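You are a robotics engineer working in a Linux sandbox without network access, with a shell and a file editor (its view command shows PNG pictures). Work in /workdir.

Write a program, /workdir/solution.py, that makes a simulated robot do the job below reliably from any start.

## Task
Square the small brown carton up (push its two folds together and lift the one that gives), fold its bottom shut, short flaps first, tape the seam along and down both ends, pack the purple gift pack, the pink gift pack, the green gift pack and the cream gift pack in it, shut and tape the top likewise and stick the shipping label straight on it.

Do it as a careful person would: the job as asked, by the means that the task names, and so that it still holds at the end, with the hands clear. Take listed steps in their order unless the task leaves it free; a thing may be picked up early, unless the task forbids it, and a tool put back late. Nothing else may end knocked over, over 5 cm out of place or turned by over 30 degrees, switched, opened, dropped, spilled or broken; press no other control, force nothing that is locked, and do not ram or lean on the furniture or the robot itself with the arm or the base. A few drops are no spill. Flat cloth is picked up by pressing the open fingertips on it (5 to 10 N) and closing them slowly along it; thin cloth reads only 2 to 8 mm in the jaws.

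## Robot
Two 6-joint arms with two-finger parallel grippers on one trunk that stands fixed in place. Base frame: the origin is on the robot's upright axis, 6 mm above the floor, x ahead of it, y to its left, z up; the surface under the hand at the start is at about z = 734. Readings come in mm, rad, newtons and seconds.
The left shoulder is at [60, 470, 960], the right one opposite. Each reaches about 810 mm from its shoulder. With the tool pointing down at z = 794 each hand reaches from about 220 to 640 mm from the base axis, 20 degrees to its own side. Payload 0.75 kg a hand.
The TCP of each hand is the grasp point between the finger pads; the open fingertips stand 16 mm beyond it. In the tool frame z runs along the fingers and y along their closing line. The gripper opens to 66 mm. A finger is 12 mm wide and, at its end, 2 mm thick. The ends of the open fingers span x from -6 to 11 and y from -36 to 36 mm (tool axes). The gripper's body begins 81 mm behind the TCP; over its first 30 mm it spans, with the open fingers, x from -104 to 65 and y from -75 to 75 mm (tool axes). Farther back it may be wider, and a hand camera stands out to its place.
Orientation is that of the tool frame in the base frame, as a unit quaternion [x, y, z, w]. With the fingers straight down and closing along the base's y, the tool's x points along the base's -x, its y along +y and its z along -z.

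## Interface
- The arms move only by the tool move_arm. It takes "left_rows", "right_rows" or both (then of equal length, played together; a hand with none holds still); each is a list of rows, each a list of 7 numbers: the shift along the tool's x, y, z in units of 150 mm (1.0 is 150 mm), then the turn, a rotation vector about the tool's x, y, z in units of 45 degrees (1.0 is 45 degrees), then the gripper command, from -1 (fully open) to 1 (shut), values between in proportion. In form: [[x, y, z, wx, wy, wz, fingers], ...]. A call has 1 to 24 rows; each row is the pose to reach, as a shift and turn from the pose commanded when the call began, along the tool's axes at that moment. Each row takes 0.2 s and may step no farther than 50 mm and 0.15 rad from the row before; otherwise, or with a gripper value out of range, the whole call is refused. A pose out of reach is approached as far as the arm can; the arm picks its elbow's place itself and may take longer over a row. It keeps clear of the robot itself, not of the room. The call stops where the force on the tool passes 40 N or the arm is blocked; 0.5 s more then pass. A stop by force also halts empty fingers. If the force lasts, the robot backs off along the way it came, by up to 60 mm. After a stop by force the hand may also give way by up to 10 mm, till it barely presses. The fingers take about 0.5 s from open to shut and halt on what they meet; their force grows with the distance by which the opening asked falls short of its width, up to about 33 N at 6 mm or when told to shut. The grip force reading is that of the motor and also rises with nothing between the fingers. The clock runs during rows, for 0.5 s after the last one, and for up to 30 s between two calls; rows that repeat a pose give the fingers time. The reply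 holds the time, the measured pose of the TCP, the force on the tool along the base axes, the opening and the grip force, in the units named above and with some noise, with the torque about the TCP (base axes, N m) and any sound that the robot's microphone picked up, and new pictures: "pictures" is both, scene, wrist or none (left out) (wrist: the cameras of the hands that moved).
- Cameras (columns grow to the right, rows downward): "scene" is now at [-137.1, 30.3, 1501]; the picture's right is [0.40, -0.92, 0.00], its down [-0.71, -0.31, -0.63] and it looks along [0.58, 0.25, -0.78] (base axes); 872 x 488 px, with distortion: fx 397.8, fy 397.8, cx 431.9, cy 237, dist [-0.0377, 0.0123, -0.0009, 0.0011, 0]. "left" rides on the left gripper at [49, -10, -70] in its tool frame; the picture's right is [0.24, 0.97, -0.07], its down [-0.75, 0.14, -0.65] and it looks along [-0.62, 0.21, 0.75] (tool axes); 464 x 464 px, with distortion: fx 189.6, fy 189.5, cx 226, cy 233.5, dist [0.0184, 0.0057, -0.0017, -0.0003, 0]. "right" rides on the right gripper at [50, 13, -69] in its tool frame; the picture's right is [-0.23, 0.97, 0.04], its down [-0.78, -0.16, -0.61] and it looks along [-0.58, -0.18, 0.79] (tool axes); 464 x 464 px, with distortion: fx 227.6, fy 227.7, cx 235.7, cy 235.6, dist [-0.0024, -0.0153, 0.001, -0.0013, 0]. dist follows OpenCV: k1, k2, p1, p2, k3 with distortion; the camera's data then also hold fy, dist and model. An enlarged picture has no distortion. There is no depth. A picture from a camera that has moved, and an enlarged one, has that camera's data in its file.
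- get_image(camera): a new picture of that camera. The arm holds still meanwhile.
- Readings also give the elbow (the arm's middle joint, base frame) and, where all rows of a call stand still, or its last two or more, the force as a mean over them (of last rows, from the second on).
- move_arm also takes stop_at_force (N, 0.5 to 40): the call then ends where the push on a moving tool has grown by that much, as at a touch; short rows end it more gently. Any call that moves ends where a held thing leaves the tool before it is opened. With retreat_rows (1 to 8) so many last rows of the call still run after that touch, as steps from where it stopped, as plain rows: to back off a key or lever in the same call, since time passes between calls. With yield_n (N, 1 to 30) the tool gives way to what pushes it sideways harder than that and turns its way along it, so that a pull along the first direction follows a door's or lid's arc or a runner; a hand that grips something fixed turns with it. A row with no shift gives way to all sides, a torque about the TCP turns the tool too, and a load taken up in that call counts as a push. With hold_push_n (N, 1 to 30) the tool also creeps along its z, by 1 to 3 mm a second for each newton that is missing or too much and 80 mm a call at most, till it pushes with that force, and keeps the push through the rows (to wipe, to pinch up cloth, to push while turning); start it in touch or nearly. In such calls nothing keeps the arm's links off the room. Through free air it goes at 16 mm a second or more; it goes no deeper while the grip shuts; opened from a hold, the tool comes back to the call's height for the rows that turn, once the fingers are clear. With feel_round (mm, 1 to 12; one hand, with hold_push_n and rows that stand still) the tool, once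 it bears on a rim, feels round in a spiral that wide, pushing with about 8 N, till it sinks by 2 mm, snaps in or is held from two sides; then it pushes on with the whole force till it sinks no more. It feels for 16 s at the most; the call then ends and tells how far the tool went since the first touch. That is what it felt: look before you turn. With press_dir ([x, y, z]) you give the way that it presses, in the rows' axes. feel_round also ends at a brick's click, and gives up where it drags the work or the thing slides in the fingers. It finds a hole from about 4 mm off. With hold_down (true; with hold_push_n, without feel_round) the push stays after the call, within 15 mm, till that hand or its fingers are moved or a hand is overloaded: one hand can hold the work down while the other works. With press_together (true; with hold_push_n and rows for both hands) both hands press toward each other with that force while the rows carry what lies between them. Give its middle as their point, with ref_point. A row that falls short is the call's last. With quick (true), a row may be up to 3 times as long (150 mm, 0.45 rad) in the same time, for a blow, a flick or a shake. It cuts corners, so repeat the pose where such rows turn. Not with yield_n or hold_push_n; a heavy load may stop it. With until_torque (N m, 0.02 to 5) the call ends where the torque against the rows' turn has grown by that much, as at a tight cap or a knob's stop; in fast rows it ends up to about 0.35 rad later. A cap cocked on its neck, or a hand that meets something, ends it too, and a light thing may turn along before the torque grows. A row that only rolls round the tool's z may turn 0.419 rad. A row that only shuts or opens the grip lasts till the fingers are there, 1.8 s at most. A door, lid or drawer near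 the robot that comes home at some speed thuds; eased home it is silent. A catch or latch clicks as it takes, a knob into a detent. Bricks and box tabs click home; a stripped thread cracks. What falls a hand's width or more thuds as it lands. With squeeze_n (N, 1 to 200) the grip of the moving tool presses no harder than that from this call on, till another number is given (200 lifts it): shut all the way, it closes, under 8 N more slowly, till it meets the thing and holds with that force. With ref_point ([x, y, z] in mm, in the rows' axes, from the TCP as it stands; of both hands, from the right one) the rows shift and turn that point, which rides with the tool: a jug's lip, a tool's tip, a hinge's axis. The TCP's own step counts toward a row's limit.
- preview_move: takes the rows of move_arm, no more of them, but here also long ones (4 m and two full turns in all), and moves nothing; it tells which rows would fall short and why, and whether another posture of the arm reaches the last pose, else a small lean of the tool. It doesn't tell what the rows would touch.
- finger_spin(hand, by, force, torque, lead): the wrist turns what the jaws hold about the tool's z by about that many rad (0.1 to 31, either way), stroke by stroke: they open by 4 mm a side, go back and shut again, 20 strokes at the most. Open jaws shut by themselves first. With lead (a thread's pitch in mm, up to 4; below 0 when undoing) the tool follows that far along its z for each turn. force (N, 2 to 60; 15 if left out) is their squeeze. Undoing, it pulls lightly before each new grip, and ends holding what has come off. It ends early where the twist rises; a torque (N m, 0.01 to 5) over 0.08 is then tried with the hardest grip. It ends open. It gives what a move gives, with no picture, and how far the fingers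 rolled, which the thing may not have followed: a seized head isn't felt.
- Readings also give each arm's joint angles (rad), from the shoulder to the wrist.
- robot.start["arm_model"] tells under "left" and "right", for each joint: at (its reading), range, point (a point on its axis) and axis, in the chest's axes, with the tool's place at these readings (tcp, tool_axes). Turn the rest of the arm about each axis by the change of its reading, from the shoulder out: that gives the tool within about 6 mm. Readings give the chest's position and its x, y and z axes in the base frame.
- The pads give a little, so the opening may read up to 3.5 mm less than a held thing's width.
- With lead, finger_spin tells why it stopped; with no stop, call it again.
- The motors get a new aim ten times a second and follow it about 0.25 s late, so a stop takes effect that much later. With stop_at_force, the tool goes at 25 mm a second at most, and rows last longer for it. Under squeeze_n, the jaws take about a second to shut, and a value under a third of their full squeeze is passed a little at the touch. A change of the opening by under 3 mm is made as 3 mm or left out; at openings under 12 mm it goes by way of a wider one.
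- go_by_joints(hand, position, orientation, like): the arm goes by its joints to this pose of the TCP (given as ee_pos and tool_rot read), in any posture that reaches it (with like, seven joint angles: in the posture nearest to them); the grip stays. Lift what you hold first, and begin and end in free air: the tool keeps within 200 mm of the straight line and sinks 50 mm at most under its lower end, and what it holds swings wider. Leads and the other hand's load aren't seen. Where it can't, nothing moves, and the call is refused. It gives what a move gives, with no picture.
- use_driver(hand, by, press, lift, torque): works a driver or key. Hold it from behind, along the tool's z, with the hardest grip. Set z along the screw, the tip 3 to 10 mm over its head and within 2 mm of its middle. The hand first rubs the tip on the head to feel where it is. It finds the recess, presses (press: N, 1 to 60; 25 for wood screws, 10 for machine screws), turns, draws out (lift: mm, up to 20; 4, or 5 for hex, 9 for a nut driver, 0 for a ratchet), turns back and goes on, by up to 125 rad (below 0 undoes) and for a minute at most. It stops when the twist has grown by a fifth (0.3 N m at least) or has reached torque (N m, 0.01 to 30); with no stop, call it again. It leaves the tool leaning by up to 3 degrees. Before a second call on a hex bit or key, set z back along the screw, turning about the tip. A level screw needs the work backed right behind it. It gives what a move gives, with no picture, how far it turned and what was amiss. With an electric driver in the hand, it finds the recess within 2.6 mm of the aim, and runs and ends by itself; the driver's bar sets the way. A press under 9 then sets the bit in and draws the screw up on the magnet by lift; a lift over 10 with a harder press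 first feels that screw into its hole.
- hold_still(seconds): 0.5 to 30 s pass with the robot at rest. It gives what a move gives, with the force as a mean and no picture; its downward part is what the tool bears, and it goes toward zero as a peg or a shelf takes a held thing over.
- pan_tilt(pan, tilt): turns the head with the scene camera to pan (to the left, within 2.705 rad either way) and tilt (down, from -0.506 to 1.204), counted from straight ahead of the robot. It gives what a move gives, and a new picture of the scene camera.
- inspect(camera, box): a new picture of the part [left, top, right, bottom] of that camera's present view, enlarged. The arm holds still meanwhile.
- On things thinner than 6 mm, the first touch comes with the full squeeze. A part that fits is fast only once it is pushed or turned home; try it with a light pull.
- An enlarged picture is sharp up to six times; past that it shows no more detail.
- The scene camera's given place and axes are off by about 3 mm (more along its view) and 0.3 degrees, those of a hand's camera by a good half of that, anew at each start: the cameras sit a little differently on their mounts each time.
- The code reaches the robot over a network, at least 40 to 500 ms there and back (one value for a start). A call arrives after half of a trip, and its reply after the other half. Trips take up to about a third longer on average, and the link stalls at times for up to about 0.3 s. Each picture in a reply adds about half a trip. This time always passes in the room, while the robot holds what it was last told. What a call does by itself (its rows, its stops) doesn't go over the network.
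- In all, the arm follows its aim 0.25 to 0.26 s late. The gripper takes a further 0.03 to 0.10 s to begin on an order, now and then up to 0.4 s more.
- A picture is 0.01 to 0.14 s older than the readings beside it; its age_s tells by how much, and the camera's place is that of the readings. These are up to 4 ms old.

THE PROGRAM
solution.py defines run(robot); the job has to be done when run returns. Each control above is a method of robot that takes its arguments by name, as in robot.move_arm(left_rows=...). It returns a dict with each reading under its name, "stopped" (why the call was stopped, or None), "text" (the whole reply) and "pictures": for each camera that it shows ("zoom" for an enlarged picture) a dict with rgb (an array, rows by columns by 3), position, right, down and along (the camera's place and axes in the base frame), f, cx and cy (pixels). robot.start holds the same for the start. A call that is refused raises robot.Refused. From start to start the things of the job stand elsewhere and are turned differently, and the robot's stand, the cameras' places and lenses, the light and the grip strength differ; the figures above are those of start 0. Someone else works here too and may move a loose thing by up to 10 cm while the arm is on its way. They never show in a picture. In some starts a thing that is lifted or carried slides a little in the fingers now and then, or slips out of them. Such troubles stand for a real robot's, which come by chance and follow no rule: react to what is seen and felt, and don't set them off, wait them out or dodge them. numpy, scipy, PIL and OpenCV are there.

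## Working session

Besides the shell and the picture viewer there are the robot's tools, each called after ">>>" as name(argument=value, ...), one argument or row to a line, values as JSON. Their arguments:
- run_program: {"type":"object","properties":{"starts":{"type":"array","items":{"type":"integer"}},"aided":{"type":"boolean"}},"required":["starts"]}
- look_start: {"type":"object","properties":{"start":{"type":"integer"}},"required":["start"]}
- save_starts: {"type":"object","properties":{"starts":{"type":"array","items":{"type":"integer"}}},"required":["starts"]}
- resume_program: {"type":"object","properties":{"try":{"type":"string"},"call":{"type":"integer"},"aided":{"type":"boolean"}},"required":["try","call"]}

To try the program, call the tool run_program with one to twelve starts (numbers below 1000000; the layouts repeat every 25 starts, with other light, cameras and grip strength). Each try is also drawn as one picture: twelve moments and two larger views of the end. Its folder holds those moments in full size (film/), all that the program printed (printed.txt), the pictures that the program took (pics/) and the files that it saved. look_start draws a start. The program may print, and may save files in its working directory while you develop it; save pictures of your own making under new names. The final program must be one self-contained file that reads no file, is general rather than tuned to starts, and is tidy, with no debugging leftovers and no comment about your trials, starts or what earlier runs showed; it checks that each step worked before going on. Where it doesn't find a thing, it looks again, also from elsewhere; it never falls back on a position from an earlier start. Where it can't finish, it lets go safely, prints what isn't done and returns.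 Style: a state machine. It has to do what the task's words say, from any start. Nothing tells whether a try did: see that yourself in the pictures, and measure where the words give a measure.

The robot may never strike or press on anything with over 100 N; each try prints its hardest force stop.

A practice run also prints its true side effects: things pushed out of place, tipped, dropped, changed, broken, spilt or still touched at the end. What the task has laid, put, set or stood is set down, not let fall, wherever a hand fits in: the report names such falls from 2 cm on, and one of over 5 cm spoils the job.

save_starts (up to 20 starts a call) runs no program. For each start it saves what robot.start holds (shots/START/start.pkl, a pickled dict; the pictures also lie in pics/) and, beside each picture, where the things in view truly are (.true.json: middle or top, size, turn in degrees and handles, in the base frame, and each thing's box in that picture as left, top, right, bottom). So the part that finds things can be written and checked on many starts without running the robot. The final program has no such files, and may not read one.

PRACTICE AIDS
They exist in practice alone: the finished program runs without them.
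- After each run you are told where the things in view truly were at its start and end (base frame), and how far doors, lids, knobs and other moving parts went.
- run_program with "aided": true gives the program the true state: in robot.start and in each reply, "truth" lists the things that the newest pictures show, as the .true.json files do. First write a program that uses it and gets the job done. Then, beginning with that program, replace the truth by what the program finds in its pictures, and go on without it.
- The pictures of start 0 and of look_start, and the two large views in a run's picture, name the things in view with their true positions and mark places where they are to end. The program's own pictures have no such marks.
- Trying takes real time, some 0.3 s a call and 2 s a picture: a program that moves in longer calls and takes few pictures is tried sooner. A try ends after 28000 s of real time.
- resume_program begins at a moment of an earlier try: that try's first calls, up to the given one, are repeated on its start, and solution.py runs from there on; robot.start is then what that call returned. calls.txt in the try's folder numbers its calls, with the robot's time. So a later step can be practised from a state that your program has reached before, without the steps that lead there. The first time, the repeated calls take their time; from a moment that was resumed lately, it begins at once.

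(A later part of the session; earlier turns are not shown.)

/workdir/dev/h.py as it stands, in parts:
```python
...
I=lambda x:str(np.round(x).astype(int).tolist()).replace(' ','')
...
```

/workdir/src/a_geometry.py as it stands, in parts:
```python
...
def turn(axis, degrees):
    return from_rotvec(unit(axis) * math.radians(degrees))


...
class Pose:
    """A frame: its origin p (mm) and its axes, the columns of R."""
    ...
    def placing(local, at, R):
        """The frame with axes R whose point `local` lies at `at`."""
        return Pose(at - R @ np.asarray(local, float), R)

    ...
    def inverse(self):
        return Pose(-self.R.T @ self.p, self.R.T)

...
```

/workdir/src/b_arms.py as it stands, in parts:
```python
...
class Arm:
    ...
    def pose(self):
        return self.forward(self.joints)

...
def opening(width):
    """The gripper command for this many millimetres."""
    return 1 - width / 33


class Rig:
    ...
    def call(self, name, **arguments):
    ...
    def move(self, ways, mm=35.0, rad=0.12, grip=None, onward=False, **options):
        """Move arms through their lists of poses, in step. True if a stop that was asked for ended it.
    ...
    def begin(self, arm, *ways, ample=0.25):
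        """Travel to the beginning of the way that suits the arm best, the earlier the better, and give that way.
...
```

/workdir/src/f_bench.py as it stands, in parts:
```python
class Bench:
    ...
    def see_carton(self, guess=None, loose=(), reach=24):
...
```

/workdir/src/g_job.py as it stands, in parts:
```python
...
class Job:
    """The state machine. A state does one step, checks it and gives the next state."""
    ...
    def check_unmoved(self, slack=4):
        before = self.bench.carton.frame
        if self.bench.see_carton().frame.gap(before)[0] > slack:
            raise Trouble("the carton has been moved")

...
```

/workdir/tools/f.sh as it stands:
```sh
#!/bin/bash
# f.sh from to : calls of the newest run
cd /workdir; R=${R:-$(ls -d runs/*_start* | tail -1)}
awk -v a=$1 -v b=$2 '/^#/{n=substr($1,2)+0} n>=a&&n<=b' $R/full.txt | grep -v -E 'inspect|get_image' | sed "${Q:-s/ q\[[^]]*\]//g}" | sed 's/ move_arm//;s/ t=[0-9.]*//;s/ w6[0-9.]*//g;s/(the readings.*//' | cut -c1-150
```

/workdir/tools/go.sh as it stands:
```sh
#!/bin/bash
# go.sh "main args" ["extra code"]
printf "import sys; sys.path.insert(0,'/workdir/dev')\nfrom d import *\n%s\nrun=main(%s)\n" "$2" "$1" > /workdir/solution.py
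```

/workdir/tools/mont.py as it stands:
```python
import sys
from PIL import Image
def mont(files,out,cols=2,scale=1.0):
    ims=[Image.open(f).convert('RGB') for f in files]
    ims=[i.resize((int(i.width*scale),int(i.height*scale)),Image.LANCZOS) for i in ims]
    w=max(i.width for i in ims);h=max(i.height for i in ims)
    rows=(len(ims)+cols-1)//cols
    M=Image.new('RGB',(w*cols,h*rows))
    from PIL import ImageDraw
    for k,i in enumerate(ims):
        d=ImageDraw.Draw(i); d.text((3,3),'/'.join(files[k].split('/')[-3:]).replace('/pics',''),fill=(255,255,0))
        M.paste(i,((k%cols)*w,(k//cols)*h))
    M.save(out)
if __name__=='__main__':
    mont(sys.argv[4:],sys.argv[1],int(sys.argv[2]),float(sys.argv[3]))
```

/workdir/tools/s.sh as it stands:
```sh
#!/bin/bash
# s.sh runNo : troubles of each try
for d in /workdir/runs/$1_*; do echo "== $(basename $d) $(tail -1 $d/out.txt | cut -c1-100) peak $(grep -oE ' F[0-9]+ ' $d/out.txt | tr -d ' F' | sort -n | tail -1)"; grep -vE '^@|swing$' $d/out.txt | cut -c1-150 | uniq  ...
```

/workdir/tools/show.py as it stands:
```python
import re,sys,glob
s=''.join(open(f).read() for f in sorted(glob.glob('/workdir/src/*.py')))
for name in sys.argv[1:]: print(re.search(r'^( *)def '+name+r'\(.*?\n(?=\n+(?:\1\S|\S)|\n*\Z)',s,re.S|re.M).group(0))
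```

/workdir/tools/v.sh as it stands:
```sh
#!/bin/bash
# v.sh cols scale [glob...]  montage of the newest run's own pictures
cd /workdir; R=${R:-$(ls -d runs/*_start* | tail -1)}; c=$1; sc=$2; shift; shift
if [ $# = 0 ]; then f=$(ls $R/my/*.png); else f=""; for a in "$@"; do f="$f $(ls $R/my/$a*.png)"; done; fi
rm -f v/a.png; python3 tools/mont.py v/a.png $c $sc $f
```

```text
truly, parts that move: small brown carton front bottom flap turns from 90 (shut) to 0 (open) degrees: 0 at the start, 0 to 90.3 on the way, 90 at the end; small brown carton left bottom flap turns from 90 (shut) to 0 (open) degrees: 0 at the start, -1.4 to 162.1 on the way, 89.7 at the end; small brown carton back bottom flap turns from 90 (shut) to 0 (open) degrees: 0 at the start, 0 to 90.3 on the way, 90 at the end; small brown carton left wall turns from 90 (shut) to 0 (open) degrees: 2 at the start, 2 to 134.4 on the way, 89.4 at the end; small brown carton back wall turns from 90 (shut) to 0 (open) degrees: 178 at the start, 45.6 to 178 on the way, 90.6 at the end; small brown carton front top flap turns from 90 (shut) to 0 (open) degrees: 0 at the start, -48.2 to 90.3 on the way, 90.1 at the end; small brown carton left top flap turns from 90 (shut) to 0 (open) degrees: 0 at the start, 0 to 161.1 on the way, 89.9 at the end; small brown carton back top flap turns from 90 (shut) to 0 (open) degrees: 0 at the start, -48.5 to 90.2 on the way, 90.1 at the end

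start 98: the program ran to its end; ended at 1231 s after 508 calls; force stops 0; side effects: none; picture: runs/136_start98/film.png
truly, at the start (base frame, mm): small brown carton middle [368.0, 114.0, 736.0], turned -90.0 degrees; purple gift pack middle [349.0, 357.0, 751.0], turned 93.0 degrees; small brown carton inside top [323.0, 114.0, 823.0], turned -90.0 degrees; pink gift pack middle [282.0, 330.0, 751.0], turned 91.0 degrees; green gift pack middle [526.0, 399.0, 751.0], turned -96.0 degrees; cream gift pack middle [430.0, 371.0, 751.0], turned -105.0 degrees; shipping label middle [607.0, -192.0, 810.0], turned -90.0 degrees; small brown carton back bottom flap middle [273.0, -56.0, 746.0], turned to 0.0 degrees (shut 90.0, open 0.0); small brown carton front bottom flap middle [274.0, 114.0, 736.0], turned to 0.0 degrees (shut 90.0, open 0.0); small brown carton back wall middle [367.0, -56.0, 746.0], turned to 178.0 degrees (shut 90.0, open 0.0); small brown carton left bottom flap middle [278.0, 149.0, 743.0], turned to 0.0 degrees (shut 90.0, open 0.0); small brown carton left wall middle [368.0, 149.0, 743.0], turned to 2.0 degrees (shut 90.0, open 0.0); small brown carton back top flap middle [461.0, -57.0, 746.0], turned to 0.0 degrees (shut 90.0, open 0.0); small brown carton front top flap middle [462.0, 113.0, 736.0], turned to 0.0 degrees (shut 90.0, open 0.0); small brown carton left top flap middle [458.0, 148.0, 743.0], turned to 0.0 degrees (shut 90.0, open 0.0); pink ribbon reel middle [621.0, 405.0, 745.0], turned -49.0 degrees
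truly, at the end (base frame, mm): small brown carton middle [395.0, -2.0, 787.0], turned -174.0 degrees; purple gift pack middle [326.0, 77.0, 758.0], turned 96.0 degrees; pink gift pack middle [387.0, 85.0, 755.0], turned 95.0 degrees; green gift pack middle [314.0, 75.0, 792.0], turned -83.0 degrees; cream gift pack middle [378.0, 84.0, 788.0], turned -84.0 degrees; shipping label middle [386.0, 49.0, 840.0], turned -85.0 degrees; red tape gun middle [385.0, -346.0, 763.0], turned 25.0 degrees; white liner pad middle [465.0, -652.0, 749.0], turned -84.0 degrees; small brown carton back wall middle [376.0, 171.0, 787.0], turned to 90.6 degrees (shut 90.0, open 0.0); small brown carton back top flap middle [380.0, 128.0, 837.0], turned to 90.1 degrees (shut 90.0, open 0.0)
truly, parts that move: small brown carton back bottom flap turns from 90 (shut) to 0 (open) degrees: 0 at the start, 0 to 90.2 on the way, 90 at the end; small brown carton front bottom flap turns from 90 (shut) to 0 (open) degrees: 0 at the start, 0 to 90.5 on the way, 90 at the end; small brown carton back wall turns from 90 (shut) to 0 (open) degrees: 178 at the start, 48 to 178 on the way, 90.6 at the end; small brown carton left bottom flap turns from 90 (shut) to 0 (open) degrees: 0 at the start, -0.5 to 163.8 on the way, 91.2 at the end; small brown carton left wall turns from 90 (shut) to 0 (open) degrees: 2 at the start, 2 to 132 on the way, 89.4 at the end; small brown carton back top flap turns from 90 (shut) to 0 (open) degrees: 0 at the start, -40.6 to 90.2 on the way, 90.1 at the end; small brown carton front top flap turns from 90 (shut) to 0 (open) degrees: 0 at the start, -40.5 to 90.3 on the way, 90.1 at the end; small brown carton left top flap turns from 90 (shut) to 0 (open) degrees: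 0 at the start, 0 to 159.6 on the way, 89.9 at the end

start 99: the program ran to its end; ended at 1207 s after 596 calls; force stops 0; side effects: none; picture: runs/136_start99/film.png
truly, at the start (base frame, mm): purple gift pack middle [319.0, 273.0, 757.0], turned -93.0 degrees; small brown carton inside top [443.0, 99.0, 829.0], turned -107.0 degrees; pink gift pack middle [649.0, 377.0, 757.0], turned -94.0 degrees; green gift pack middle [543.0, 328.0, 757.0], turned -61.0 degrees; cream gift pack middle [424.0, 334.0, 757.0], turned -84.0 degrees; shipping label middle [637.0, -255.0, 816.0], turned -81.0 degrees; small brown carton back bottom flap middle [346.0, -49.0, 752.0], turned to 0.0 degrees (shut 90.0, open 0.0); small brown carton back wall middle [435.0, -77.0, 752.0], turned to 178.0 degrees (shut 90.0, open 0.0); small brown carton front bottom flap middle [396.0, 113.0, 742.0], turned to 0.0 degrees (shut 90.0, open 0.0); small brown carton back top flap middle [525.0, -105.0, 752.0], turned to 0.0 degrees (shut 90.0, open 0.0); small brown carton left bottom flap middle [410.0, 146.0, 749.0], turned to 0.0 degrees (shut 90.0, open 0.0); small brown carton left wall middle [496.0, 119.0, 749.0], turned to 2.0 degrees (shut 90.0, open 0.0); small brown carton front top flap middle [575.0, 58.0, 742.0], turned to 0.0 degrees (shut 90.0, open 0.0); small brown carton left top flap middle [582.0, 93.0, 749.0], turned to 0.0 degrees (shut 90.0, open 0.0); red tape gun middle [374.0, -396.0, 770.0], turned -19.0 degrees; label feeder middle [663.0, -251.0, 778.0], turned -81.0 degrees
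truly, at the end (base frame, mm): small brown carton middle [393.0, -4.0, 793.0], turned -176.0 degrees; purple gift pack middle [331.0, 75.0, 764.0], turned -87.0 degrees; pink gift pack middle [390.0, 86.0, 761.0], turned -86.0 degrees; green gift pack middle [317.0, 75.0, 797.0], turned -86.0 degrees; cream gift pack middle [384.0, 81.0, 793.0], turned -86.0 degrees; shipping label middle [389.0, 42.0, 846.0], turned -86.0 degrees; red tape gun middle [379.0, -401.0, 770.0], turned -20.0 degrees; white liner pad middle [445.0, -670.0, 754.0], turned -90.0 degrees; small brown carton back wall middle [381.0, 169.0, 793.0], turned to 90.4 degrees (shut 90.0, open 0.0); small brown carton back top flap middle [383.0, 126.0, 844.0], turned to 90.1 degrees (shut 90.0, open 0.0)
truly, parts that move: small brown carton back bottom flap turns from 90 (shut) to 0 (open) degrees: 0 at the start, 0 to 90.3 on the way, 90 at the end; small brown carton back wall turns from 90 (shut) to 0 (open) degrees: 178 at the start, 46 to 178 on the way, 90.4 at the end; small brown carton front bottom flap turns from 90 (shut) to 0 (open) degrees: 0 at the start, 0 to 90.4 on the way, 90 at the end; small brown carton back top flap turns from 90 (shut) to 0 (open) degrees: 0 at the start, -48.7 to 90.2 on the way, 90.1 at the end; small brown carton left bottom flap turns from 90 (shut) to 0 (open) degrees: 0 at the start, -1.1 to 163.6 on the way, 89.7 at the end; small brown carton left wall turns from 90 (shut) to 0 (open) degrees: 2 at the start, 2 to 134 on the way, 89.6 at the end; small brown carton front top flap turns from 90 (shut) to 0 (open) degrees: 0 at the start, -47.7 to 90.3 on the way, 90.1 at the end; small brown carton left top flap turns from 90 (shut) to 0 (open)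 degrees: 0 at the start, 0 to 160.4 on the way, 89.9 at the end
```

```bash
cd /workdir; tools/s.sh 136 | cut -c1-330; tail -22 runs/136_start94/out.txt | cut -c1-260; python3 tools/show.py take_label stick_label check_label
```

```text
== 136_start88 @524 END [] peak 34
== 136_start89 @539 END [] peak 23
      1 pack_gift: a thing is no longer where it was
== 136_start90 @514 END [] peak 35
== 136_start91 @507 END [] peak 26
== 136_start92 @560 END [] peak 41
      1    #292 L692 !! right hand out of reach: row 2 (row 2: the arm would meet the robot's body; short by 10.0 mm and 0.0 rad)
      1 flip_carton: right hand out of reach, approached as far as the arm can: row 2 (row 2: the arm would meet the robot's body
      1 check_flipped: the carton has not turned over
== 136_start93 @508 END [] peak 25
== 136_start94 @514 END ['stick the label on'] peak 29
      1    #500 L896 !! stopped in row 22 (right hand): the arm was blocked (hand on something outside)
      1 stick_label: stopped in row 22 (right hand): the arm was blocked (hand on something outside)
      1    #502 L56 !! stopped in row 7 (right hand): the arm was blocked (hand on something outside)
      1 letting go: stopped in row 7 (right hand): the arm was blocked (hand on something outside)
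      1    #504 L56 !! stopped in row 6 (right hand): the force on the tool passed its limit at 40 N 
      1 letting go: stopped in row 6 (right hand): the force on the tool passed its limit at 40 N (the readings are from after the stop)
      1    #506 L56 !! stopped in row 7 (right hand): the force on the tool passed its limit at 40 N 
      1 letting go: stopped in row 7 (right hand): the force on the tool passed its limit at 40 N (the readings are from after the stop)
== 136_start95 @546 END [] peak 31
== 136_start96 @537 END [] peak 30
      1 take_gun: the tape gun sits askew in the hand
== 136_start97 @505 END [] peak 31
== 136_start98 @508 END [] peak 33
      1 pack_gift: a thing is no longer where it was
== 136_start99 @596 END [] peak 32
      1 take_gun: the tape gun sits askew in the hand
      1 pack_gift: the purple gift pack is not between the fingers
@424 lay_tape F19 0s
@443 put_gun_back F18 0s
   #453 swing
@450 check_gun_back F7 1s #455g0.78 #456S0.83
@456 check_tape F11 1s #457C0.68 [383,13,785] yaw66.3 th91.1 [90,90,88,87] #457C0.30 [361,4,785] yaw66.0 th92.3 [90,90,47,48] #458C0.63 [383,12,784] yaw66.3 th91.0 [89,90,88,86] #459T========= #460C0.69 [383,12,784] yaw66.3 th91.1 [90,90,89,87] #460T=# #464T=#
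@466 clear_feeder F19 1s #467C0.63 [383,12,784] yaw66.3 th91.1 [89,90,88,86] #471C0.63 [383,12,784] yaw66.3 th91.3 [89,90,89,87] #479C0.59 [385,84,784] yaw96.0 th91.2 [89,90,88,86]
@479 take_label F7 1s #480l0.62 #481S0.74 #484S0.56/0.76[-6,4,-5] #491X-0.00
   #500 L896 !! stopped in row 22 (right hand): the arm was blocked (hand on something outside)
stick_label: stopped in row 22 (right hand): the arm was blocked (hand on something outside)
   #502 L56 !! stopped in row 7 (right hand): the arm was blocked (hand on something outside)
letting go: stopped in row 7 (right hand): the arm was blocked (hand on something outside)
   #504 L56 !! stopped in row 6 (right hand): the force on the tool passed its limit at 40 N 
letting go: stopped in row 6 (right hand): the force on the tool passed its limit at 40 N (the readings are from after the stop)
   #506 L56 !! stopped in row 7 (right hand): the force on the tool passed its limit at 40 N 
letting go: stopped in row 7 (right hand): the force on the tool passed its limit at 40 N (the readings are from after the stop)
   #508 L56 !! stopped in row 6 (right hand): the force on the tool passed its limit at 40 N 
letting go: stopped in row 6 (right hand): the force on the tool passed its limit at 40 N (the readings are from after the stop)
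   #510 L56 !! stopped in row 7 (right hand): the force on the tool passed its limit at 40 N 
letting go: stopped in row 7 (right hand): the force on the tool passed its limit at 40 N (the readings are from after the stop)
   #514 swing
@491 stick_label F13 1s #492C0.55 [385,84,784] yaw96.0 th91.1 [88,91,88,86] #494C0.61 [386,84,784] yaw96.0 th91.0 [88,91,88,87]
@514 END ['stick the label on']
    def take_label(self):
        """Pinch the end of the label that stands out from its feeder, as flatly as there is room for, and peel it off."""
        rig, bench, right = self.rig, self.bench, self.right
        bench.see_label()
        near = [*bench.carton.blocks(), *moved(bench.gun, Gun.BULK)]

        def way(label, slope, grip):
            hand = label @ Pose.placing(TIP, (15 - Label.LENGTH / 2, 0, -3), turn(Y, slope) @ grip)
            return [hand @ Pose((0, 0, -45)), hand, hand.shifted(Z * (50 + 100 * sin(slope)))]

        for slope, swing in sorted(itertools.product(range(20, 70, 5), (0, 15, -15, 30)), key=lambda pair: 3 * pair[0] + abs(pair[1])):
            grip = aim(turn(Z, swing)[:, 0], y=-Z)
            poses = way(bench.label, slope, grip)
            joints = right.postures(poses[0])[0]
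            if rig.clearance(right, poses, near, 24).min() > 8 and right.leeway(poses, joints) > 0.12:
                break
        rig.fingers([right], opening(24), squeeze_n=200)
        rig.travel(right, joints)
        poses = way(bench.still_there(right, [*Label.EDGE, Label.FEEDER], bench.label, rise=3), slope, grip)
        rig.move({right: poses[1]}, mm=8)
        rig.settle({right: poses[1]})
        rig.fingers([right], SHUT)
        right.held = [box((-70, 70), (-30, 30), (0, 125))]
        rig.move({right: poses[2]}, mm=8)
        rig.park(right)
        if label_stands_out(self.eyes.close(moved(bench.label, Label.EDGE)), bench.label) > 0.5:
            raise Trouble("the label is still on its feeder")
        self.label_grip, self.way_back = Pose(R=grip), poses[:0:-1]
        return self.stick_label

    def stick_label(self):
        """Lay the label down from its free end on, beside the tape, and wipe it on."""
        rig, left, right = self.rig, self.left, self.right
        place = self.bench.see_carton().seam @ self.LABEL_PLACE

        def hand(slope, lift=0.0, back=0.0):
            at = (57 - 99 * cos(slope) - back, 0, 3 + lift + 99 * sin(slope))
            return place @ Pose.placing(TIP, at, turn(Y, 36) @ self.label_grip.R)

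        def finger(x, lift):
            return place @ Pose.placing((-4, 0, 16), (x, 0, lift), aim(-Y * sin(50) - Z * cos(50), x=Z))

        rig.begin(right, [hand(45, 80), hand(0)])
        self.check_unmoved()
        rig.move({right: hand(45, 25)}, mm=20)
        self.again, right.held = self.check_label, []
        rig.move({right: [hand(slope) for slope in (45, 30, 15, 0)]}, mm=5)
        rig.begin(left, [finger(35, 60), finger(35, 0)])
        rig.move({left: [finger(35, 15), finger(35, -8)]}, mm=6, grip=SHUT)
        rig.move({right: hand(0, 4)}, mm=1, ease=opening(10))
        rig.move({right: [hand(0, 8, 30), hand(0, 60, 80)]}, mm=5)
        rig.park(right)
        rig.move({left: [finger(*step) for step in ((-54, -8), (-54, 15), (0, 15), (0, -8), (54, -8), (54, 60))]}, mm=6)
        rig.park(left)
        return self.check_label

    def check_label(self):
        """The label has to lie wholly on the lid, and straight."""
        carton = self.bench.see_carton()
        label, share = find_stuck_label(self.eyes.close(carton.blocks()[:4]), carton.seam @ self.LABEL_PLACE)
        if share < 0.5:
            self.again = self.take_label
            raise Trouble("the label is not on the carton")
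        label = carton.seam.inverse() @ label
        if abs(label.yaw) < 8 and abs(label.p[1]) + Label.WIDTH / 2 < Carton.SHORT / 2 + 5:
            self.tick("stick the label on")
        return None
```

```bash
cd /workdir && R=runs/136_start94 tools/f.sh 483 504 | cut -c1-200; R=runs/136_start93 tools/f.sh 486 503 | cut -c1-200; ls runs/136_start94/my | tail -16 | grep png; R=runs/136_start94 tools/v.sh 3 0.7 481 484 491 492 494
```

```text
#483 L863 r p[496,-202,822] F[-1,0,2] w24.0 s0
#485 L865 r p[530,-206,800] F[-4,-4,2] w24.0 s0
#486 L866 r p[531,-205,800] F[-3,-1,-3] w24.0 s0
#487 L866 r p[533,-205,803] F[-1,-2,-2] w24.0 s0
#488 L867 r p[535,-204,813] F[-4,-3,2] w0.2 s26
#489 L869 r p[533,-204,886] F[4,4,-4] w0.2 s26
#490 L870 r p[283,-469,1078] F[6,1,3] w0.2 s26
#493 L888 r p[361,43,991] F[-2,-10,-1] w0.2 s26
#495 L890 r p[362,44,940] F[0,3,2] w0.2 s26
#496 L892 r p[335,42,859] F[-3,-1,11] w0.2 s26
#497 L893 l p[420,58,905] F[-5,4,1] w0.0 s20
#498 L894 l p[424,55,845] F[0,-1,7] w0.0 s20
#499 L895 r p[334,42,850] F[-2,-4,10] w8.7 s0
#500 L896 r p[262,22,851] F[-3,-1,-1] w10.9 s1
   !! ['stopped in row 22 (right hand): the arm was blocked (hand on something outside); the commanded pose is now the measured one']
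#501 L54 r p[268,24,861] F[1,-1,7] w34.3 s0
#502 L56 r p[254,11,870] F[0,2,-4] w36.4 s1
   !! ['stopped in row 7 (right hand): the arm was blocked (hand on something outside); the commanded pose is now the measured one']
#503 L54 r p[260,10,872] F[5,2,-2] s0
#504 L56 r p[261,3,883] F[2,2,-4] s2
   !! ['stopped in row 6 (right hand): the force on the tool passed its limit at 40 N 
#486 L865 r p[552,-177,812] F[-4,-3,3] w24.1 s0
#487 L866 r p[554,-176,816] F[4,6,-6] w24.1 s0
#488 L866 r p[554,-177,817] F[4,4,-5] w24.1 s0
#489 L867 r p[556,-178,827] F[0,0,-1] w0.0 s34
#490 L869 r p[554,-176,898] F[3,4,-3] w0.0 s33
#491 L870 r p[285,-470,1080] F[5,0,3] w0.0 s34
#494 L888 r p[360,43,1001] F[-3,-9,-1] w0.0 s33
#496 L890 r p[362,44,949] F[0,2,2] w0.0 s33
#497 L892 r p[336,41,865] F[-4,-3,12] w0.0 s33
#498 L893 l p[423,58,916] F[-5,5,1] w0.0 s26
#499 L894 l p[423,55,849] F[0,1,3] w0.0 s26
#500 L895 r p[334,41,857] F[1,1,8] w8.9 s0
#501 L896 r p[254,31,912] F[1,5,-3] w10.2 s0
#502 L897 r p[284,-469,1077] F[4,0,1] w10.2 s0
#503 L898 l p[362,53,869] F[-5,4,1] w0.0 s26
471_zoom.png
479_zoom.png
480_scene.png
481_zoom.png
484_right.png
491_zoom.png
492_zoom.png
494_zoom.png
```

View /workdir/runs/136_start94/film.png

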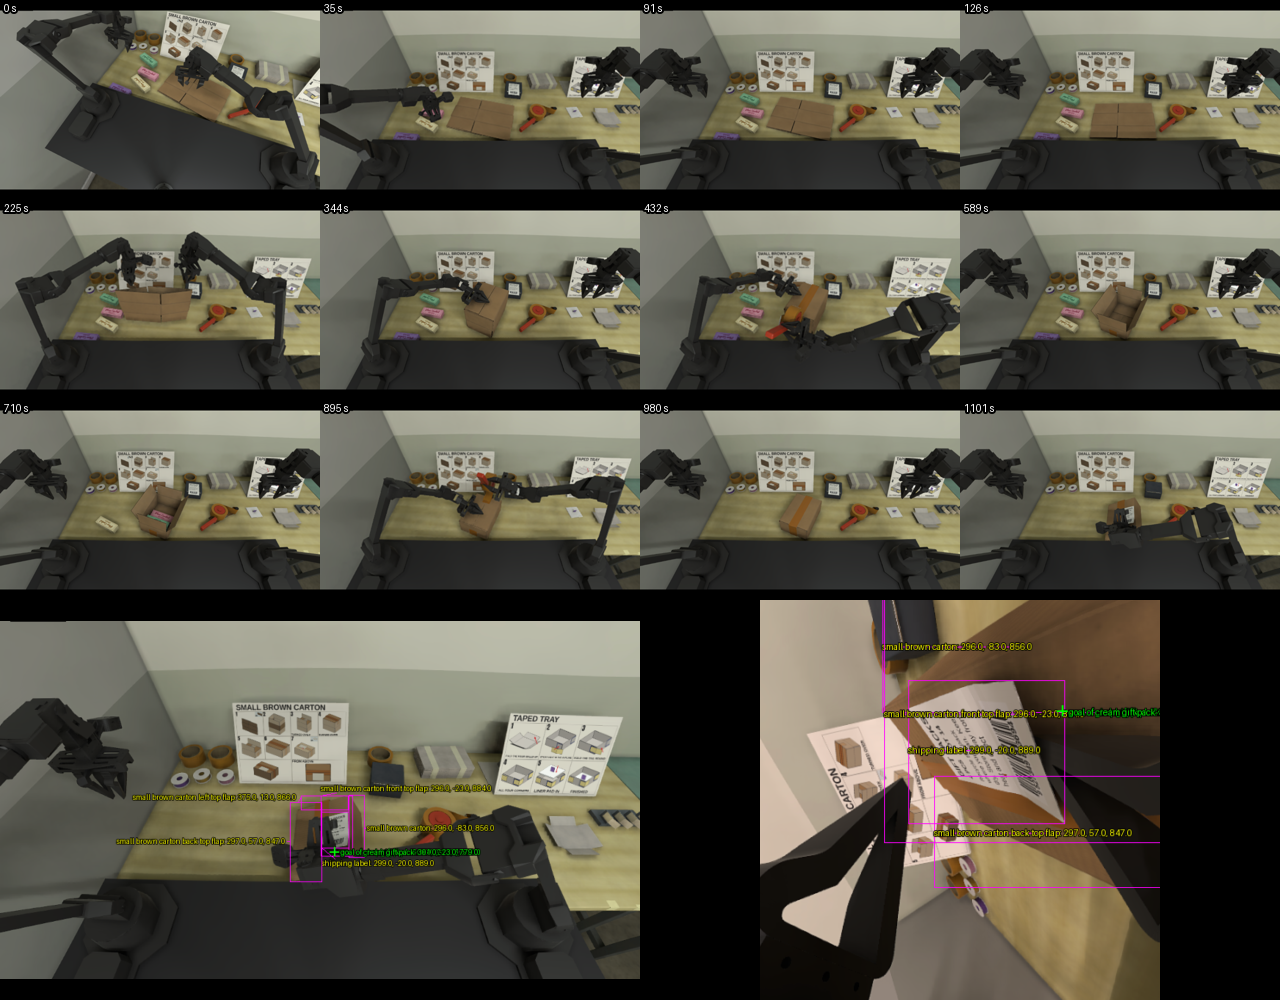

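```bash
cd /workdir; for d in runs/13[3-6]_start*; do l=$(grep -h "take_label" $d/out.txt | tail -1 | sed 's/.*#[0-9]*S\([0-9.]*\/\)/\1/'); n=$(grep -h "^@.*stick_label" $d/out.txt | tail -1 | cut -d' ' -f1 | tr -d @); [ -n "$n" ] && echo "${d#runs/} $l $(grep "^#$((n-1)) " $d/full.txt | grep -o ' w[-0-9.]*') $(grep "^#$((n+9)) " $d/full.txt | grep -o ' F[^ ]*')"; done | column -c 200
```

```text
(no output)
```

View /workdir/v/a.png

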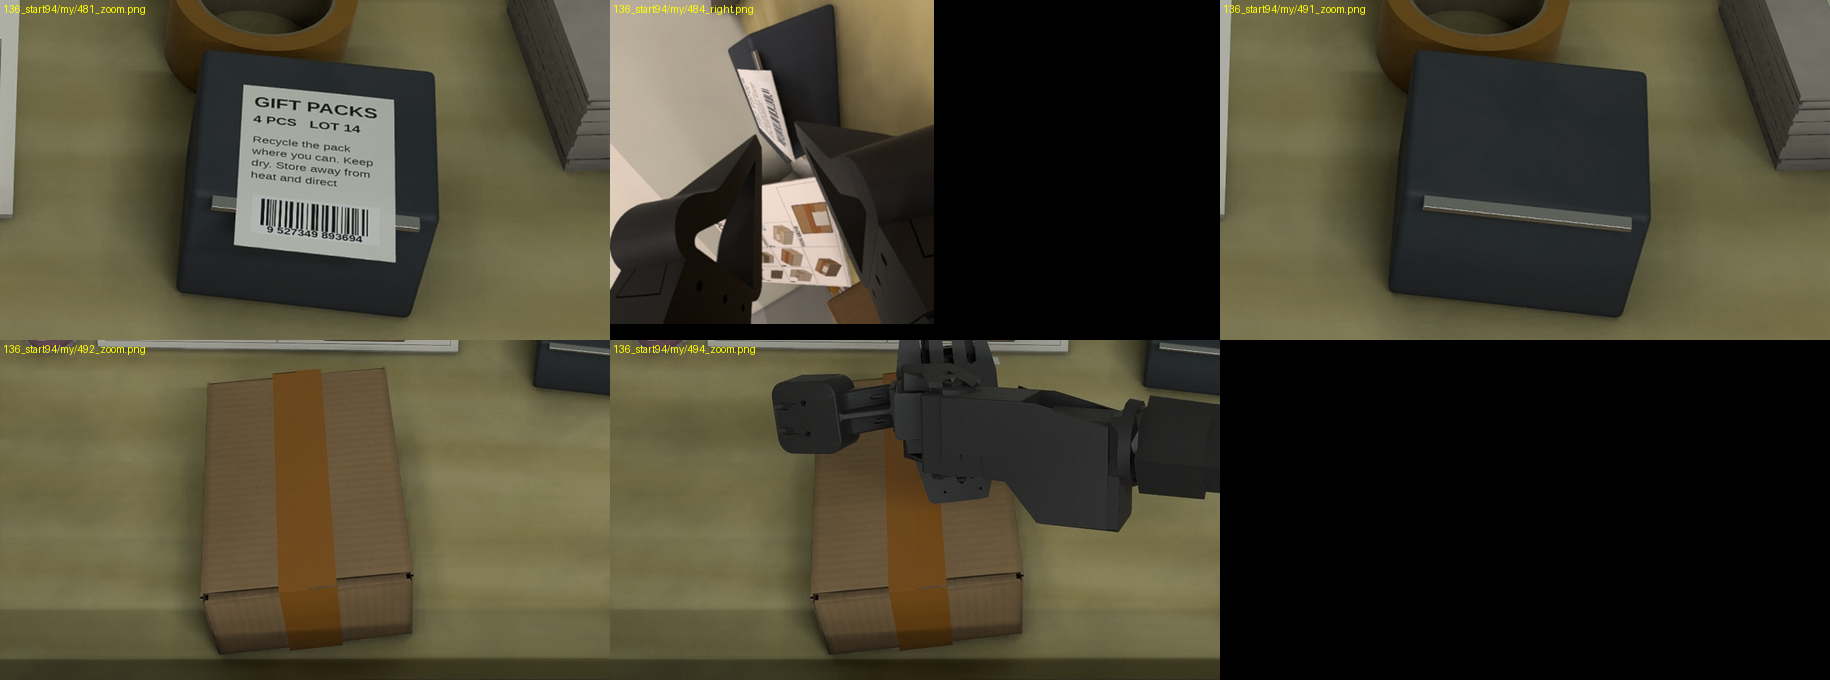

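```bash
cd /workdir && for d in runs/13[3-6]_start*; do l=$(grep -h "take_label" $d/out.txt | tail -1 | grep -o '\[.*\]'); n=$(grep -h "^@.*stick_label" $d/out.txt | tail -1 | cut -d' ' -f1 | tr -d @); [ -n "$n" ] && echo -n "${d#runs/*start} $l$(grep "^#$((n-1)) " $d/full.txt | grep -o ' w[-0-9.]*')$(grep "^#$((n+9)) " $d/full.txt | grep -o ' F[^ ]*') | "; done; echo; ls runs/136_start94/film runs/136_start94; sed -n '/^class Label/,/^class /p' src/d_things.py; sed -n 1,75p src/g_job.py
```

```text
53 [-1,-2,-4] w0.0 F[1,5,-3] | 54 [0,-10,-3] w0.1 F[2,6,-2] | 55 [-2,-2,-2] w0.0 F[2,8,-3] | 56 [-3,-3,-5] w0.0 F[2,2,-4] | 58 [3,-2,1] w0.0 F[1,7,-3] | 59 [0,-2,-6] w0.0 F[1,8,-3] | 60 [0,-1,-2] w0.0 F[1,10,-1] | 61 [-1,-2,-3] w0.0 F[1,8,-4] | 62 [-1,-4,0] w0.0 F[1,-2,-4] | 63 [3,-4,-1] w0.0 F[0,4,-3] | 65 [0,-4,1] w0.0 F[1,0,-5] | 57 [-2,-9,-3] w0.4 F[2,7,-4] | 64 [7,0,-2] w0.0 F[1,7,-3] | 66 [1,-2,0] w0.0 F[1,8,-2] | 68 [1,-2,-3] w0.0 F[2,7,-3] | 71 [-1,-1,-4] w0.2 F[1,8,-2] | 72 [3,-3,1] w0.0 F[1,8,-3] | 73 [-2,-7,-3] w0.0 F[1,10,-3] | 74 [-2,0,-3] w0.0 F[1,8,-3] | 75 [1,-1,-2] w0.0 F[2,8,-4] | 77 [0,-4,-2] w0.0 F[1,7,-2] | 67 [4,-3,2] w0.2 F[1,1,-3] | 76 [-2,-6,-4] w0.0 F[1,8,-2] | 78 [-1,-2,-1] w0.0 F[3,7,-3] | 79 [2,-4,-3] w0.2 F[0,3,-2] | 80 [0,-3,-3] w0.0 F[1,7,-2] | 81 [1,-2,-3] w0.0 F[2,4,-3] | 82 [2,-4,0] w0.0 F[1,9,-4] | 83 [3,-5,0] w0.0 F[0,7,-3] | 84 [-2,-3,-6] w0.3 F[1,4,-3] | 85 [0,-3,-2] w0.4 F[0,4,-3] | 86 [-1,-3,-3] w0.4 F[1,9,-2] | 87 [0,-1,0] w0.0 F[1,5,-3] | 88 [1,-5,-1] w0.0 F[0,8,-3] | 89 [8,-2,0] w0.0 F[1,8,-2] | 90 [1,-4,-2] w0.2 F[1,4,-4] | 91 [1,-3,-2] w0.0 F[0,8,-3] | 92 [4,-2,8] w0.2 F[0,1,-3] | 93 [2,-1,0] w0.0 F[1,5,-3] | 94 [-6,4,-5] w0.2 F[-3,-1,-1] | 95 [2,-4,-4] w0.0 F[1,0,-4] | 96 [1,-2,-4] w0.0 F[2,9,-2] | 97 [1,-3,-1] w0.0 F[1,8,-2] |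 98 [0,-7,-2] w0.0 F[0,9,-3] | 99 [1,-3,-3] w0.0 F[2,5,-3] | 
runs/136_start94:
calls.txt
film
film.png
full.txt
job.pkl
my
out.txt
pics
printed.txt
solution.py

runs/136_start94/film:
00_0s.png
01_35s.png
02_91s.png
03_126s.png
04_225s.png
05_344s.png
06_432s.png
07_589s.png
08_710s.png
09_895s.png
10_980s.png
11_1101s.png
class Label:
    """The label on its feeder. Its frame lies amid the label, x along it and into the feeder."""

    HEIGHT, LENGTH, WIDTH = 75.0, 114.0, 76.0
    EDGE = loop(CORNERS[[0, 2, 6, 4], :3] * (LENGTH / 2, WIDTH / 2, 0))
    FEEDER = box((-24, 82), (-58.5, 58.5), (-HEIGHT, -1))
    WHITE = np.array([(x, y, 0) for x in (-45, -15, 15, 45) for y in (-30, 0, 30)])
    DARK = np.array([*[(x, y, 0) for x in (-5, 25, 55) for y in (-48, 48)], (70, -30, 0), (70, 0, 0), (70, 30, 0)])


# ---------------------------------------------------------------- the job

class Job:
    """The state machine. A state does one step, checks it and gives the next state."""

    OPENING, SQUARING, BOTTOM_UP, UPRIGHT, LABELLING = (380, 90), (380, 10, 0), (395, -25, 65), (384, 14, 65), (384, 85, 100)
    SHEET = lattice([box((-137, 137), (-292, 122), (5, 5))])
    OPENING_ROOM = np.concatenate([SHEET, lattice([box((-25, 15), (130, 175), (35, 35)), box((-30, 20), (-358, -300), (55, 55))])])
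    LABEL_PLACE = Pose((0, -40, 0))
    SLOTS = {"purple": (51, 0, 14), "pink": (-9, 1, 8), "green": (59, 0, 17), "cream": (-1, 1, 8)}
    TRIES = 5

    def __init__(self, robot):
        self.rig = Rig(robot, self.obstacles)
        self.eyes = Eyes(self.rig)
        self.bench = Bench(self.eyes)
        self.left, self.right = self.rig.arms
        self.sides = ((self.left, 1), (self.right, -1))
        self.gun_home = self.gun_place = self.gun_grip = self.label_grip = self.way_back = None
        self.push_height, self.gun_sag, self.piles = 8.0, 0.0, [0.0, 0.0]
        self.to_do = ["square the carton up", "shut and tape its bottom", *(f"pack the {c} gift pack" for c in self.SLOTS),
                      "shut and tape its top", "stick the label on"]
        self.state = self.again = self.survey
        self.failures = collections.Counter()

    def run(self):
        while self.state:
            self.step()
        if self.to_do:
            print("Not done: " + "; ".join(self.to_do) + ".")

    def step(self):
        """Run one state. After trouble, let go and take the job up at `self.again`."""
        state = self.again = self.state
        try:
            self.state = state()
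        except (Trouble, ArithmeticError, LookupError, ValueError, cv2.error) as trouble:
            print(f"{state.__name__}: {trouble}")
            self.failures[state.__name__, len(self.to_do)] += 1
            self.state = self.again if max(self.failures.values()) < self.TRIES else None
            self.let_go()

    def let_go(self):
        """Put back what the hands hold and draw them back, but for a hand that the next state needs as it is."""
        rig = self.rig
        busy = {self.take_gun: self.left, self.stick_label: self.right}.get(self.state)
        for arm in (arm for arm in (self.right, self.left) if arm is not busy):
            try:
                if arm.held and (arm.width > 15 or self.label_grip):
                    self.lay_gun_down() if arm.load else self.lay_back(arm)
                arm.held, arm.load = [], 0.0
                if arm.width > 0.8 or self.label_grip:
                    rig.fingers([arm], max(OPEN, opening(arm.width + 25)), squeeze_n=200)
                if arm.pose.p[2] < self.bench.table + 300:
                    rig.move({arm: arm.pose.shifted(25 * Z - 50 * arm.pose.R[:, 2])}, mm=10)
                rig.park(arm)
            except Trouble as trouble:
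                print(f"letting go: {trouble}")
                self.failures["let_go", len(self.to_do)] += 1
                if max(self.failures.values()) < self.TRIES:
                    return self.let_go()
                self.state = None

    def setbacks(self, *states):
        """How often these states have failed since something was last ticked off."""
        return sum(self.failures[state.__name__, len(self.to_do)] for state in states)

    def obstacles(self):
        return self.bench.obstacles()

    def station(self, place):
        """The carton as it is, moved to a place of work."""
        carton = self.bench.carton
        return replace(carton, frame=level(*place[:2], carton.frame.p[2], place[2]))
```

```bash
cd /workdir && sed -n '/^class Rig/,$p' src/b_arms.py && cat > dev/lab.py <<'EOF'
from d import *
def lab(variant=0):
  def stick_label(self):
    rig, left, right = self.rig, self.left, self.right
    place = self.bench.see_carton().seam @ self.LABEL_PLACE
    def hand(slope, lift=0.0, back=0.0):
        at = (57 - 99 * cos(slope) - back, 0, 3 + lift + 99 * sin(slope))
        return place @ Pose.placing(TIP, at, turn(Y, 36) @ self.label_grip.R)
    def finger(x, lift):
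        return place @ Pose.placing((-4, 0, 16), (x, 0, lift), aim(-Y * sin(50) - Z * cos(50), x=Z))
    def look(t):
        rig.call('get_image',camera='right'); T=rig.robot.T
        print(t,rig.robot.n,'tip',I(place.inverse()@(right.pose@TIP)),'F',I(right.force),I(left.force),'w',right.width,*[I(place.inverse()@vec(*T[n]['centre'])) for n in('shipping label','small brown carton') if n in T])
    rig.begin(right, [hand(45, 80), hand(0)])
    self.check_unmoved()
    rig.move({right: hand(45, 25)}, mm=20); look('above')
    self.again, right.held = self.check_label, []
    rig.move({right: [hand(slope) for slope in (45, 30, 15, 0)]}, mm=5); look('laid')
    rig.begin(left, [finger(35, 60), finger(35, 0)])
    rig.move({left: [finger(35, 15), finger(35, -8)]}, mm=6, grip=SHUT); rig.call('get_image',camera='left')
    rig.move({right: hand(0, 4)}, mm=1, ease=opening(10)); look('open'); rig.call('get_image',camera='left')
    for b in (10,20,30):
        rig.move({right: hand(0, 4+b*4/30, b)}, mm=5); look(f'back{b}'); rig.call('get_image',camera='left')
    return None
  Job.stick_label=stick_label
EOF
tools/go.sh "resume=('136_start94',491)" "from lab import lab; lab()"
```

```text
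class Rig:
    """The robot's controls, in terms of poses in the base frame. `obstacles()` gives cuboids to keep clear of."""

    PLATFORM = box((-100, 178), (-800, 800), (780, 833))

    def __init__(self, robot, obstacles):
        self.robot, self.obstacles = robot, obstacles
        self.arms = self.left, self.right = Arm("left", robot.start), Arm("right", robot.start)
        self.heard = ""

    def call(self, name, **arguments):
        try:
            reply = getattr(self.robot, name)(**arguments)
        except self.robot.Refused as refusal:
            raise Trouble(f"the robot refused: {refusal}") from refusal
        if "left_ee_pos" in reply:
            for arm in self.arms:
                arm.read(reply)
        self.heard += "".join(re.findall("heard:.*", reply["text"]))
        return reply

    def move(self, ways, mm=35.0, rad=0.12, grip=None, onward=False, **options):
        """Move arms through their lists of poses, in step. True if a stop that was asked for ended it.

        With `onward` a way begins at the last goal and not where the arm is, so a push is kept up."""
        ways = {arm: [arm.goal if onward else arm.pose, *(way if isinstance(way, list) else [way])] for arm, way in ways.items()}
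        for arm, way in ways.items():
            arm.goal, arm.grip = way[-1], arm.grip if grip is None else grip
        return self.play({arm: arm.commands(track, ways[arm][0]) for arm, track in between(ways, mm, rad).items()}, **options)

    def play(self, commands, ease=None, **options):
        """Send commanded poses as rows, split so that no row and no call is too long. `ease` is the grip at the end."""
        tracks = between({arm: [arm.command, *poses] for arm, poses in commands.items()}, 45.0, 0.14)
        while any(tracks.values()):
            grips = {arm: np.linspace(arm.grip, arm.grip if ease is None else ease, len(track) + 1)[1:25]
                     for arm, track in tracks.items()}
            rows = {arm.side + "_rows": arm.rows(track[:24], grips[arm]) for arm, track in tracks.items()}
            reply = self.call("move_arm", **rows, **options)
            why = reply["stopped"] or "".join(re.findall(".*out of reach.*", reply["text"]))
            done = int(next(iter(re.findall(r"row (\d+)", why)), 24))
            for arm in self.arms:
                sent = [arm.command, *tracks.get(arm, [])[:done]]
                arm.command, arm.grip = sent[-1], grips.get(arm, [arm.grip])[:done][-1]
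                arm.astray |= f"{arm.side} hand out of reach" in reply["text"]
                if reply["stopped"]:
                    arm.halted("row's line" in why, sent)
            if "row's line" in why:
                return True
            if why and not ("left the tool" in why and not any(arm.held for arm in tracks)):
                raise Trouble(why.split(";")[0])
            tracks = {arm: track[done - bool(why):] for arm, track in tracks.items()}
        return False

    def settle(self, goals, within=1.5):
        """Correct what is left between the arms and their goals."""
        for _ in range(2):
            off = {arm: goal for arm, goal in goals.items() if arm.pose.gap(goal)[0] > within}
            if off:
                self.move(off)

    def fingers(self, arms, grip, **options):
        for arm in arms:
            arm.grip = grip
        self.play({arm: [arm.command] * 3 for arm in arms}, **options)

    def touch(self, arm, by):
        """Go slowly until the tool meets something firm. True if it did."""
        return self.move({arm: arm.pose.shifted(by)}, mm=3.0, stop_at_force=10.0)

    def press(self, arm, newtons):
        """Lean down on what the hand touches."""
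        for _ in range(6):
            missing = newtons - arm.force[2]
            if missing > 2:
                self.play({arm: [arm.command.shifted(-Z * min(8, missing / 1.3) * k / 3) for k in (1, 2, 3)]})

    def clearance(self, arm, poses, obstacles, width):
        """How far the hand stays from each obstacle on its way through the poses."""
        points = arm.points(width)
        return np.min([distances(pose @ points, obstacles) for pose in [poses[0], *between({arm: poses}, 30.0, 0.2)[arm]]], axis=0)

    def travel(self, arm, joints):
        """Go by the joints, on the shortest of a few routes that keeps clear of everything.

        Rows cannot steer a nearly straight wrist, so the arm swings across such stretches where it can."""
        start = arm.joints
        obstacles = [*self.obstacles(), *(self.right if arm is self.left else self.left).blocks()]

        def drawn_back(q, part):
            return np.r_[q[:3] + part * (arm.PARKED[:3] - q[:3]), q[3:]]

        def room(route):
            return self.clearance(arm, [arm.forward(q) for q in route], obstacles, arm.width)

        wanted = np.minimum(np.minimum(room([start]), room([joints])) - 2, 30)
        routes = []
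        for a, b in sorted(itertools.product((0, 0.3, 0.6, 1), repeat=2), key=sum):
            stops = [start, drawn_back(start, a), drawn_back(joints, b), joints]
            route = [q for p, r in zip(stops, stops[1:]) for q in np.linspace(p, r, math.ceil(np.abs(r - p).max() / 0.09) + 1)[1:]]
            routes.append(((room(route or [joints]) - wanted).min(), route))
            if routes[-1][0] >= 0:
                break
        for straight, leg in itertools.groupby(max(routes, key=lambda r: r[0])[1], lambda q: abs(q[4]) < 0.3):
            leg = list(leg)
            if straight:
                with contextlib.suppress(Trouble):
                    self.swing(arm, leg[-1])
                    continue
            self.play({arm: arm.commands([arm.forward(q) for q in leg])})
        if np.abs(arm.joints - joints).max() > 0.5:
            self.swing(arm, joints)
        elif arm.astray:
            with contextlib.suppress(Trouble):
                self.swing(arm, joints)

    def swing(self, arm, joints):
        """Let the robot take the arm into this posture; after that the commanded pose is known for sure."""
        pose = arm.forward(joints - arm.zero)
        reply = self.call("go_by_joints", hand=arm.side, position=pose.p.tolist(),
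                          orientation=Rotation.from_matrix(pose.R).as_quat().tolist(),
                          like=np.insert(joints - arm.zero, 2, 0.0).tolist())
        arm.command, arm.astray = arm.reading if reply["stopped"] else pose, False

    def begin(self, arm, *ways, ample=0.25):
        """Travel to the beginning of the way that suits the arm best, the earlier the better, and give that way.

        Leeway beyond `ample` counts for nothing."""
        options = [(way, q, arm.leeway(way, q), 0.003 * rank + 0.04 * ample * np.abs(q - arm.joints).sum())
                   for rank, way in enumerate(ways) for q in arm.postures(way[0])]
        options = [option for option in options if option[2] > 0]
        if not options:
            raise Trouble(f"the {arm.side} hand does not reach there")
        way, joints, _, _ = max(options, key=lambda option: min(option[2], ample) - option[3])
        self.travel(arm, joints)
        return way

    def park(self, *arms):
        for arm in arms:
            if arm.astray or np.abs(arm.joints - arm.PARKED).max() > 0.1:
                self.travel(arm, arm.PARKED)
```

>>> resume_program(
  try="136_start94",
  call=491,
  aided=true,
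)

```text
start 94: the program ran to its end; ended at 1077 s after 22 calls; force stops 0; side effects: order label is still touched; picture: runs/137_start94/film.png
truly, at the start (base frame, mm): small brown carton middle [421.0, 93.0, 733.0], turned -104.0 degrees; purple gift pack middle [230.0, 465.0, 749.0], turned 85.0 degrees; small brown carton inside top [378.0, 104.0, 820.0], turned -104.0 degrees; pink gift pack middle [418.0, 347.0, 749.0], turned -101.0 degrees; green gift pack middle [541.0, 399.0, 749.0], turned 65.0 degrees; cream gift pack middle [325.0, 361.0, 749.0], turned 62.0 degrees; shipping label middle [589.0, -218.0, 806.0], turned -99.0 degrees; small brown carton back bottom flap middle [289.0, -48.0, 743.0], turned to 0.0 degrees (shut 90.0, open 0.0); small brown carton front bottom flap middle [330.0, 116.0, 733.0], turned to 0.0 degrees (shut 90.0, open 0.0); small brown carton left bottom flap middle [343.0, 149.0, 740.0], turned to 0.0 degrees (shut 90.0, open 0.0); small brown carton back wall middle [380.0, -71.0, 743.0], turned to 178.0 degrees (shut 90.0, open 0.0); small brown carton left wall middle [430.0, 127.0, 740.0], turned to 2.0 degrees (shut 90.0, open 0.0); small brown carton back top flap middle [471.0, -94.0, 743.0], turned to 0.0 degrees (shut 90.0, open 0.0); small brown carton front top flap middle [512.0, 70.0, 733.0], turned to 0.0 degrees (shut 90.0, open 0.0); small brown carton left top flap middle [517.0, 105.0, 740.0], turned to 0.0 degrees (shut 90.0, open 0.0); pink ribbon reel middle [665.0, 406.0, 742.0], turned -97.0 degrees
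truly, at the end (base frame, mm): small brown carton middle [391.0, -1.0, 783.0], turned -174.0 degrees; purple gift pack middle [324.0, 68.0, 756.0], turned 97.0 degrees; green gift pack middle [310.0, 77.0, 792.0], turned 97.0 degrees; shipping label middle [389.0, 42.0, 837.0], turned -84.0 degrees; small brown carton front top flap middle [386.0, 42.0, 834.0], turned to 90.1 degrees (shut 90.0, open 0.0); small brown carton right top flap middle [302.0, 78.0, 830.0], turned to 89.9 degrees (shut 90.0, open 0.0); small brown carton left top flap middle [459.0, 93.0, 830.0], turned to 89.9 degrees (shut 90.0, open 0.0); small brown carton back top flap middle [374.0, 129.0, 834.0], turned to 90.1 degrees (shut 90.0, open 0.0); small brown carton right wall middle [259.0, 73.0, 783.0], turned to 89.0 degrees (shut 90.0, open 0.0); small brown carton left wall middle [501.0, 98.0, 783.0], turned to 89.0 degrees (shut 90.0, open 0.0); small brown carton back wall middle [370.0, 172.0, 783.0], turned to 91.0 degrees (shut 90.0, open 0.0); carton leaflet middle [729.0, 134.0, 864.0], turned -91.0 degrees; label feeder middle [615.0, -222.0, 769.0], turned -99.0 degrees; red tape gun middle [388.0, -346.0, 760.0], turned -56.0 degrees; pink ribbon reel middle [665.0, 406.0, 742.0], turned -97.0 degrees
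truly, parts that move: small brown carton back bottom flap turns from 90 (shut) to 0 (open) degrees: 0 at the start, 0 to 90.4 on the way, 90 at the end; small brown carton front bottom flap turns from 90 (shut) to 0 (open) degrees: 0 at the start, -0.6 to 90.4 on the way, 90 at the end; small brown carton left bottom flap turns from 90 (shut) to 0 (open) degrees: 0 at the start, -0.5 to 163.3 on the way, 89.7 at the end; small brown carton back wall turns from 90 (shut) to 0 (open) degrees: 178 at the start, 46.9 to 178 on the way, 91 at the end; small brown carton left wall turns from 90 (shut) to 0 (open) degrees: 2 at the start, 2 to 133.1 on the way, 89 at the end; small brown carton back top flap turns from 90 (shut) to 0 (open) degrees: 0 at the start, -35.6 to 90.1 on the way, 90.1 at the end; small brown carton front top flap turns from 90 (shut) to 0 (open) degrees: 0 at the start, -35.9 to 90.3 on the way, 90.1 at the end; small brown carton left top flap turns from 90 (shut) to 0 (open) degrees: 0 at the start, 0 to 160.9 on the way, 89.9 at the end
```

```bash
cd /workdir && cat runs/137_start94/out.txt | cut -c1-200; R=runs/137_start94 tools/v.sh 5 0.85 '*right' '*left'
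```

```text
above 496 tip [-14,1,95] F [0,3,2] [5,-1,3] w 0.2 [12,-2,61] [-5,-46,-53]
laid 498 tip [-41,2,13] F [-3,-2,12] [6,0,2] w 0.2 [1,-2,11] [-4,-45,-53]
open 503 tip [-42,2,4] F [-1,5,11] [-2,2,9] w 8.8 [-1,-2,5] [-3,-45,-53]
back10 506 tip [-53,-1,6] F [3,10,-3] [-2,2,9] w 10.0 [-1,-2,2] [-3,-45,-53]
back20 509 tip [-63,0,6] F [2,9,-3] [-2,2,8] w 10.4 [-1,-2,1] [-3,-45,-53]
back30 512 tip [-72,0,9] F [3,9,-3] [-2,2,8] w 10.4 [-1,-2,1] [-3,-45,-53]
@491 stick_label F12 1s #492C0.54 #494C0.62
@513 END ['stick the label on']
```

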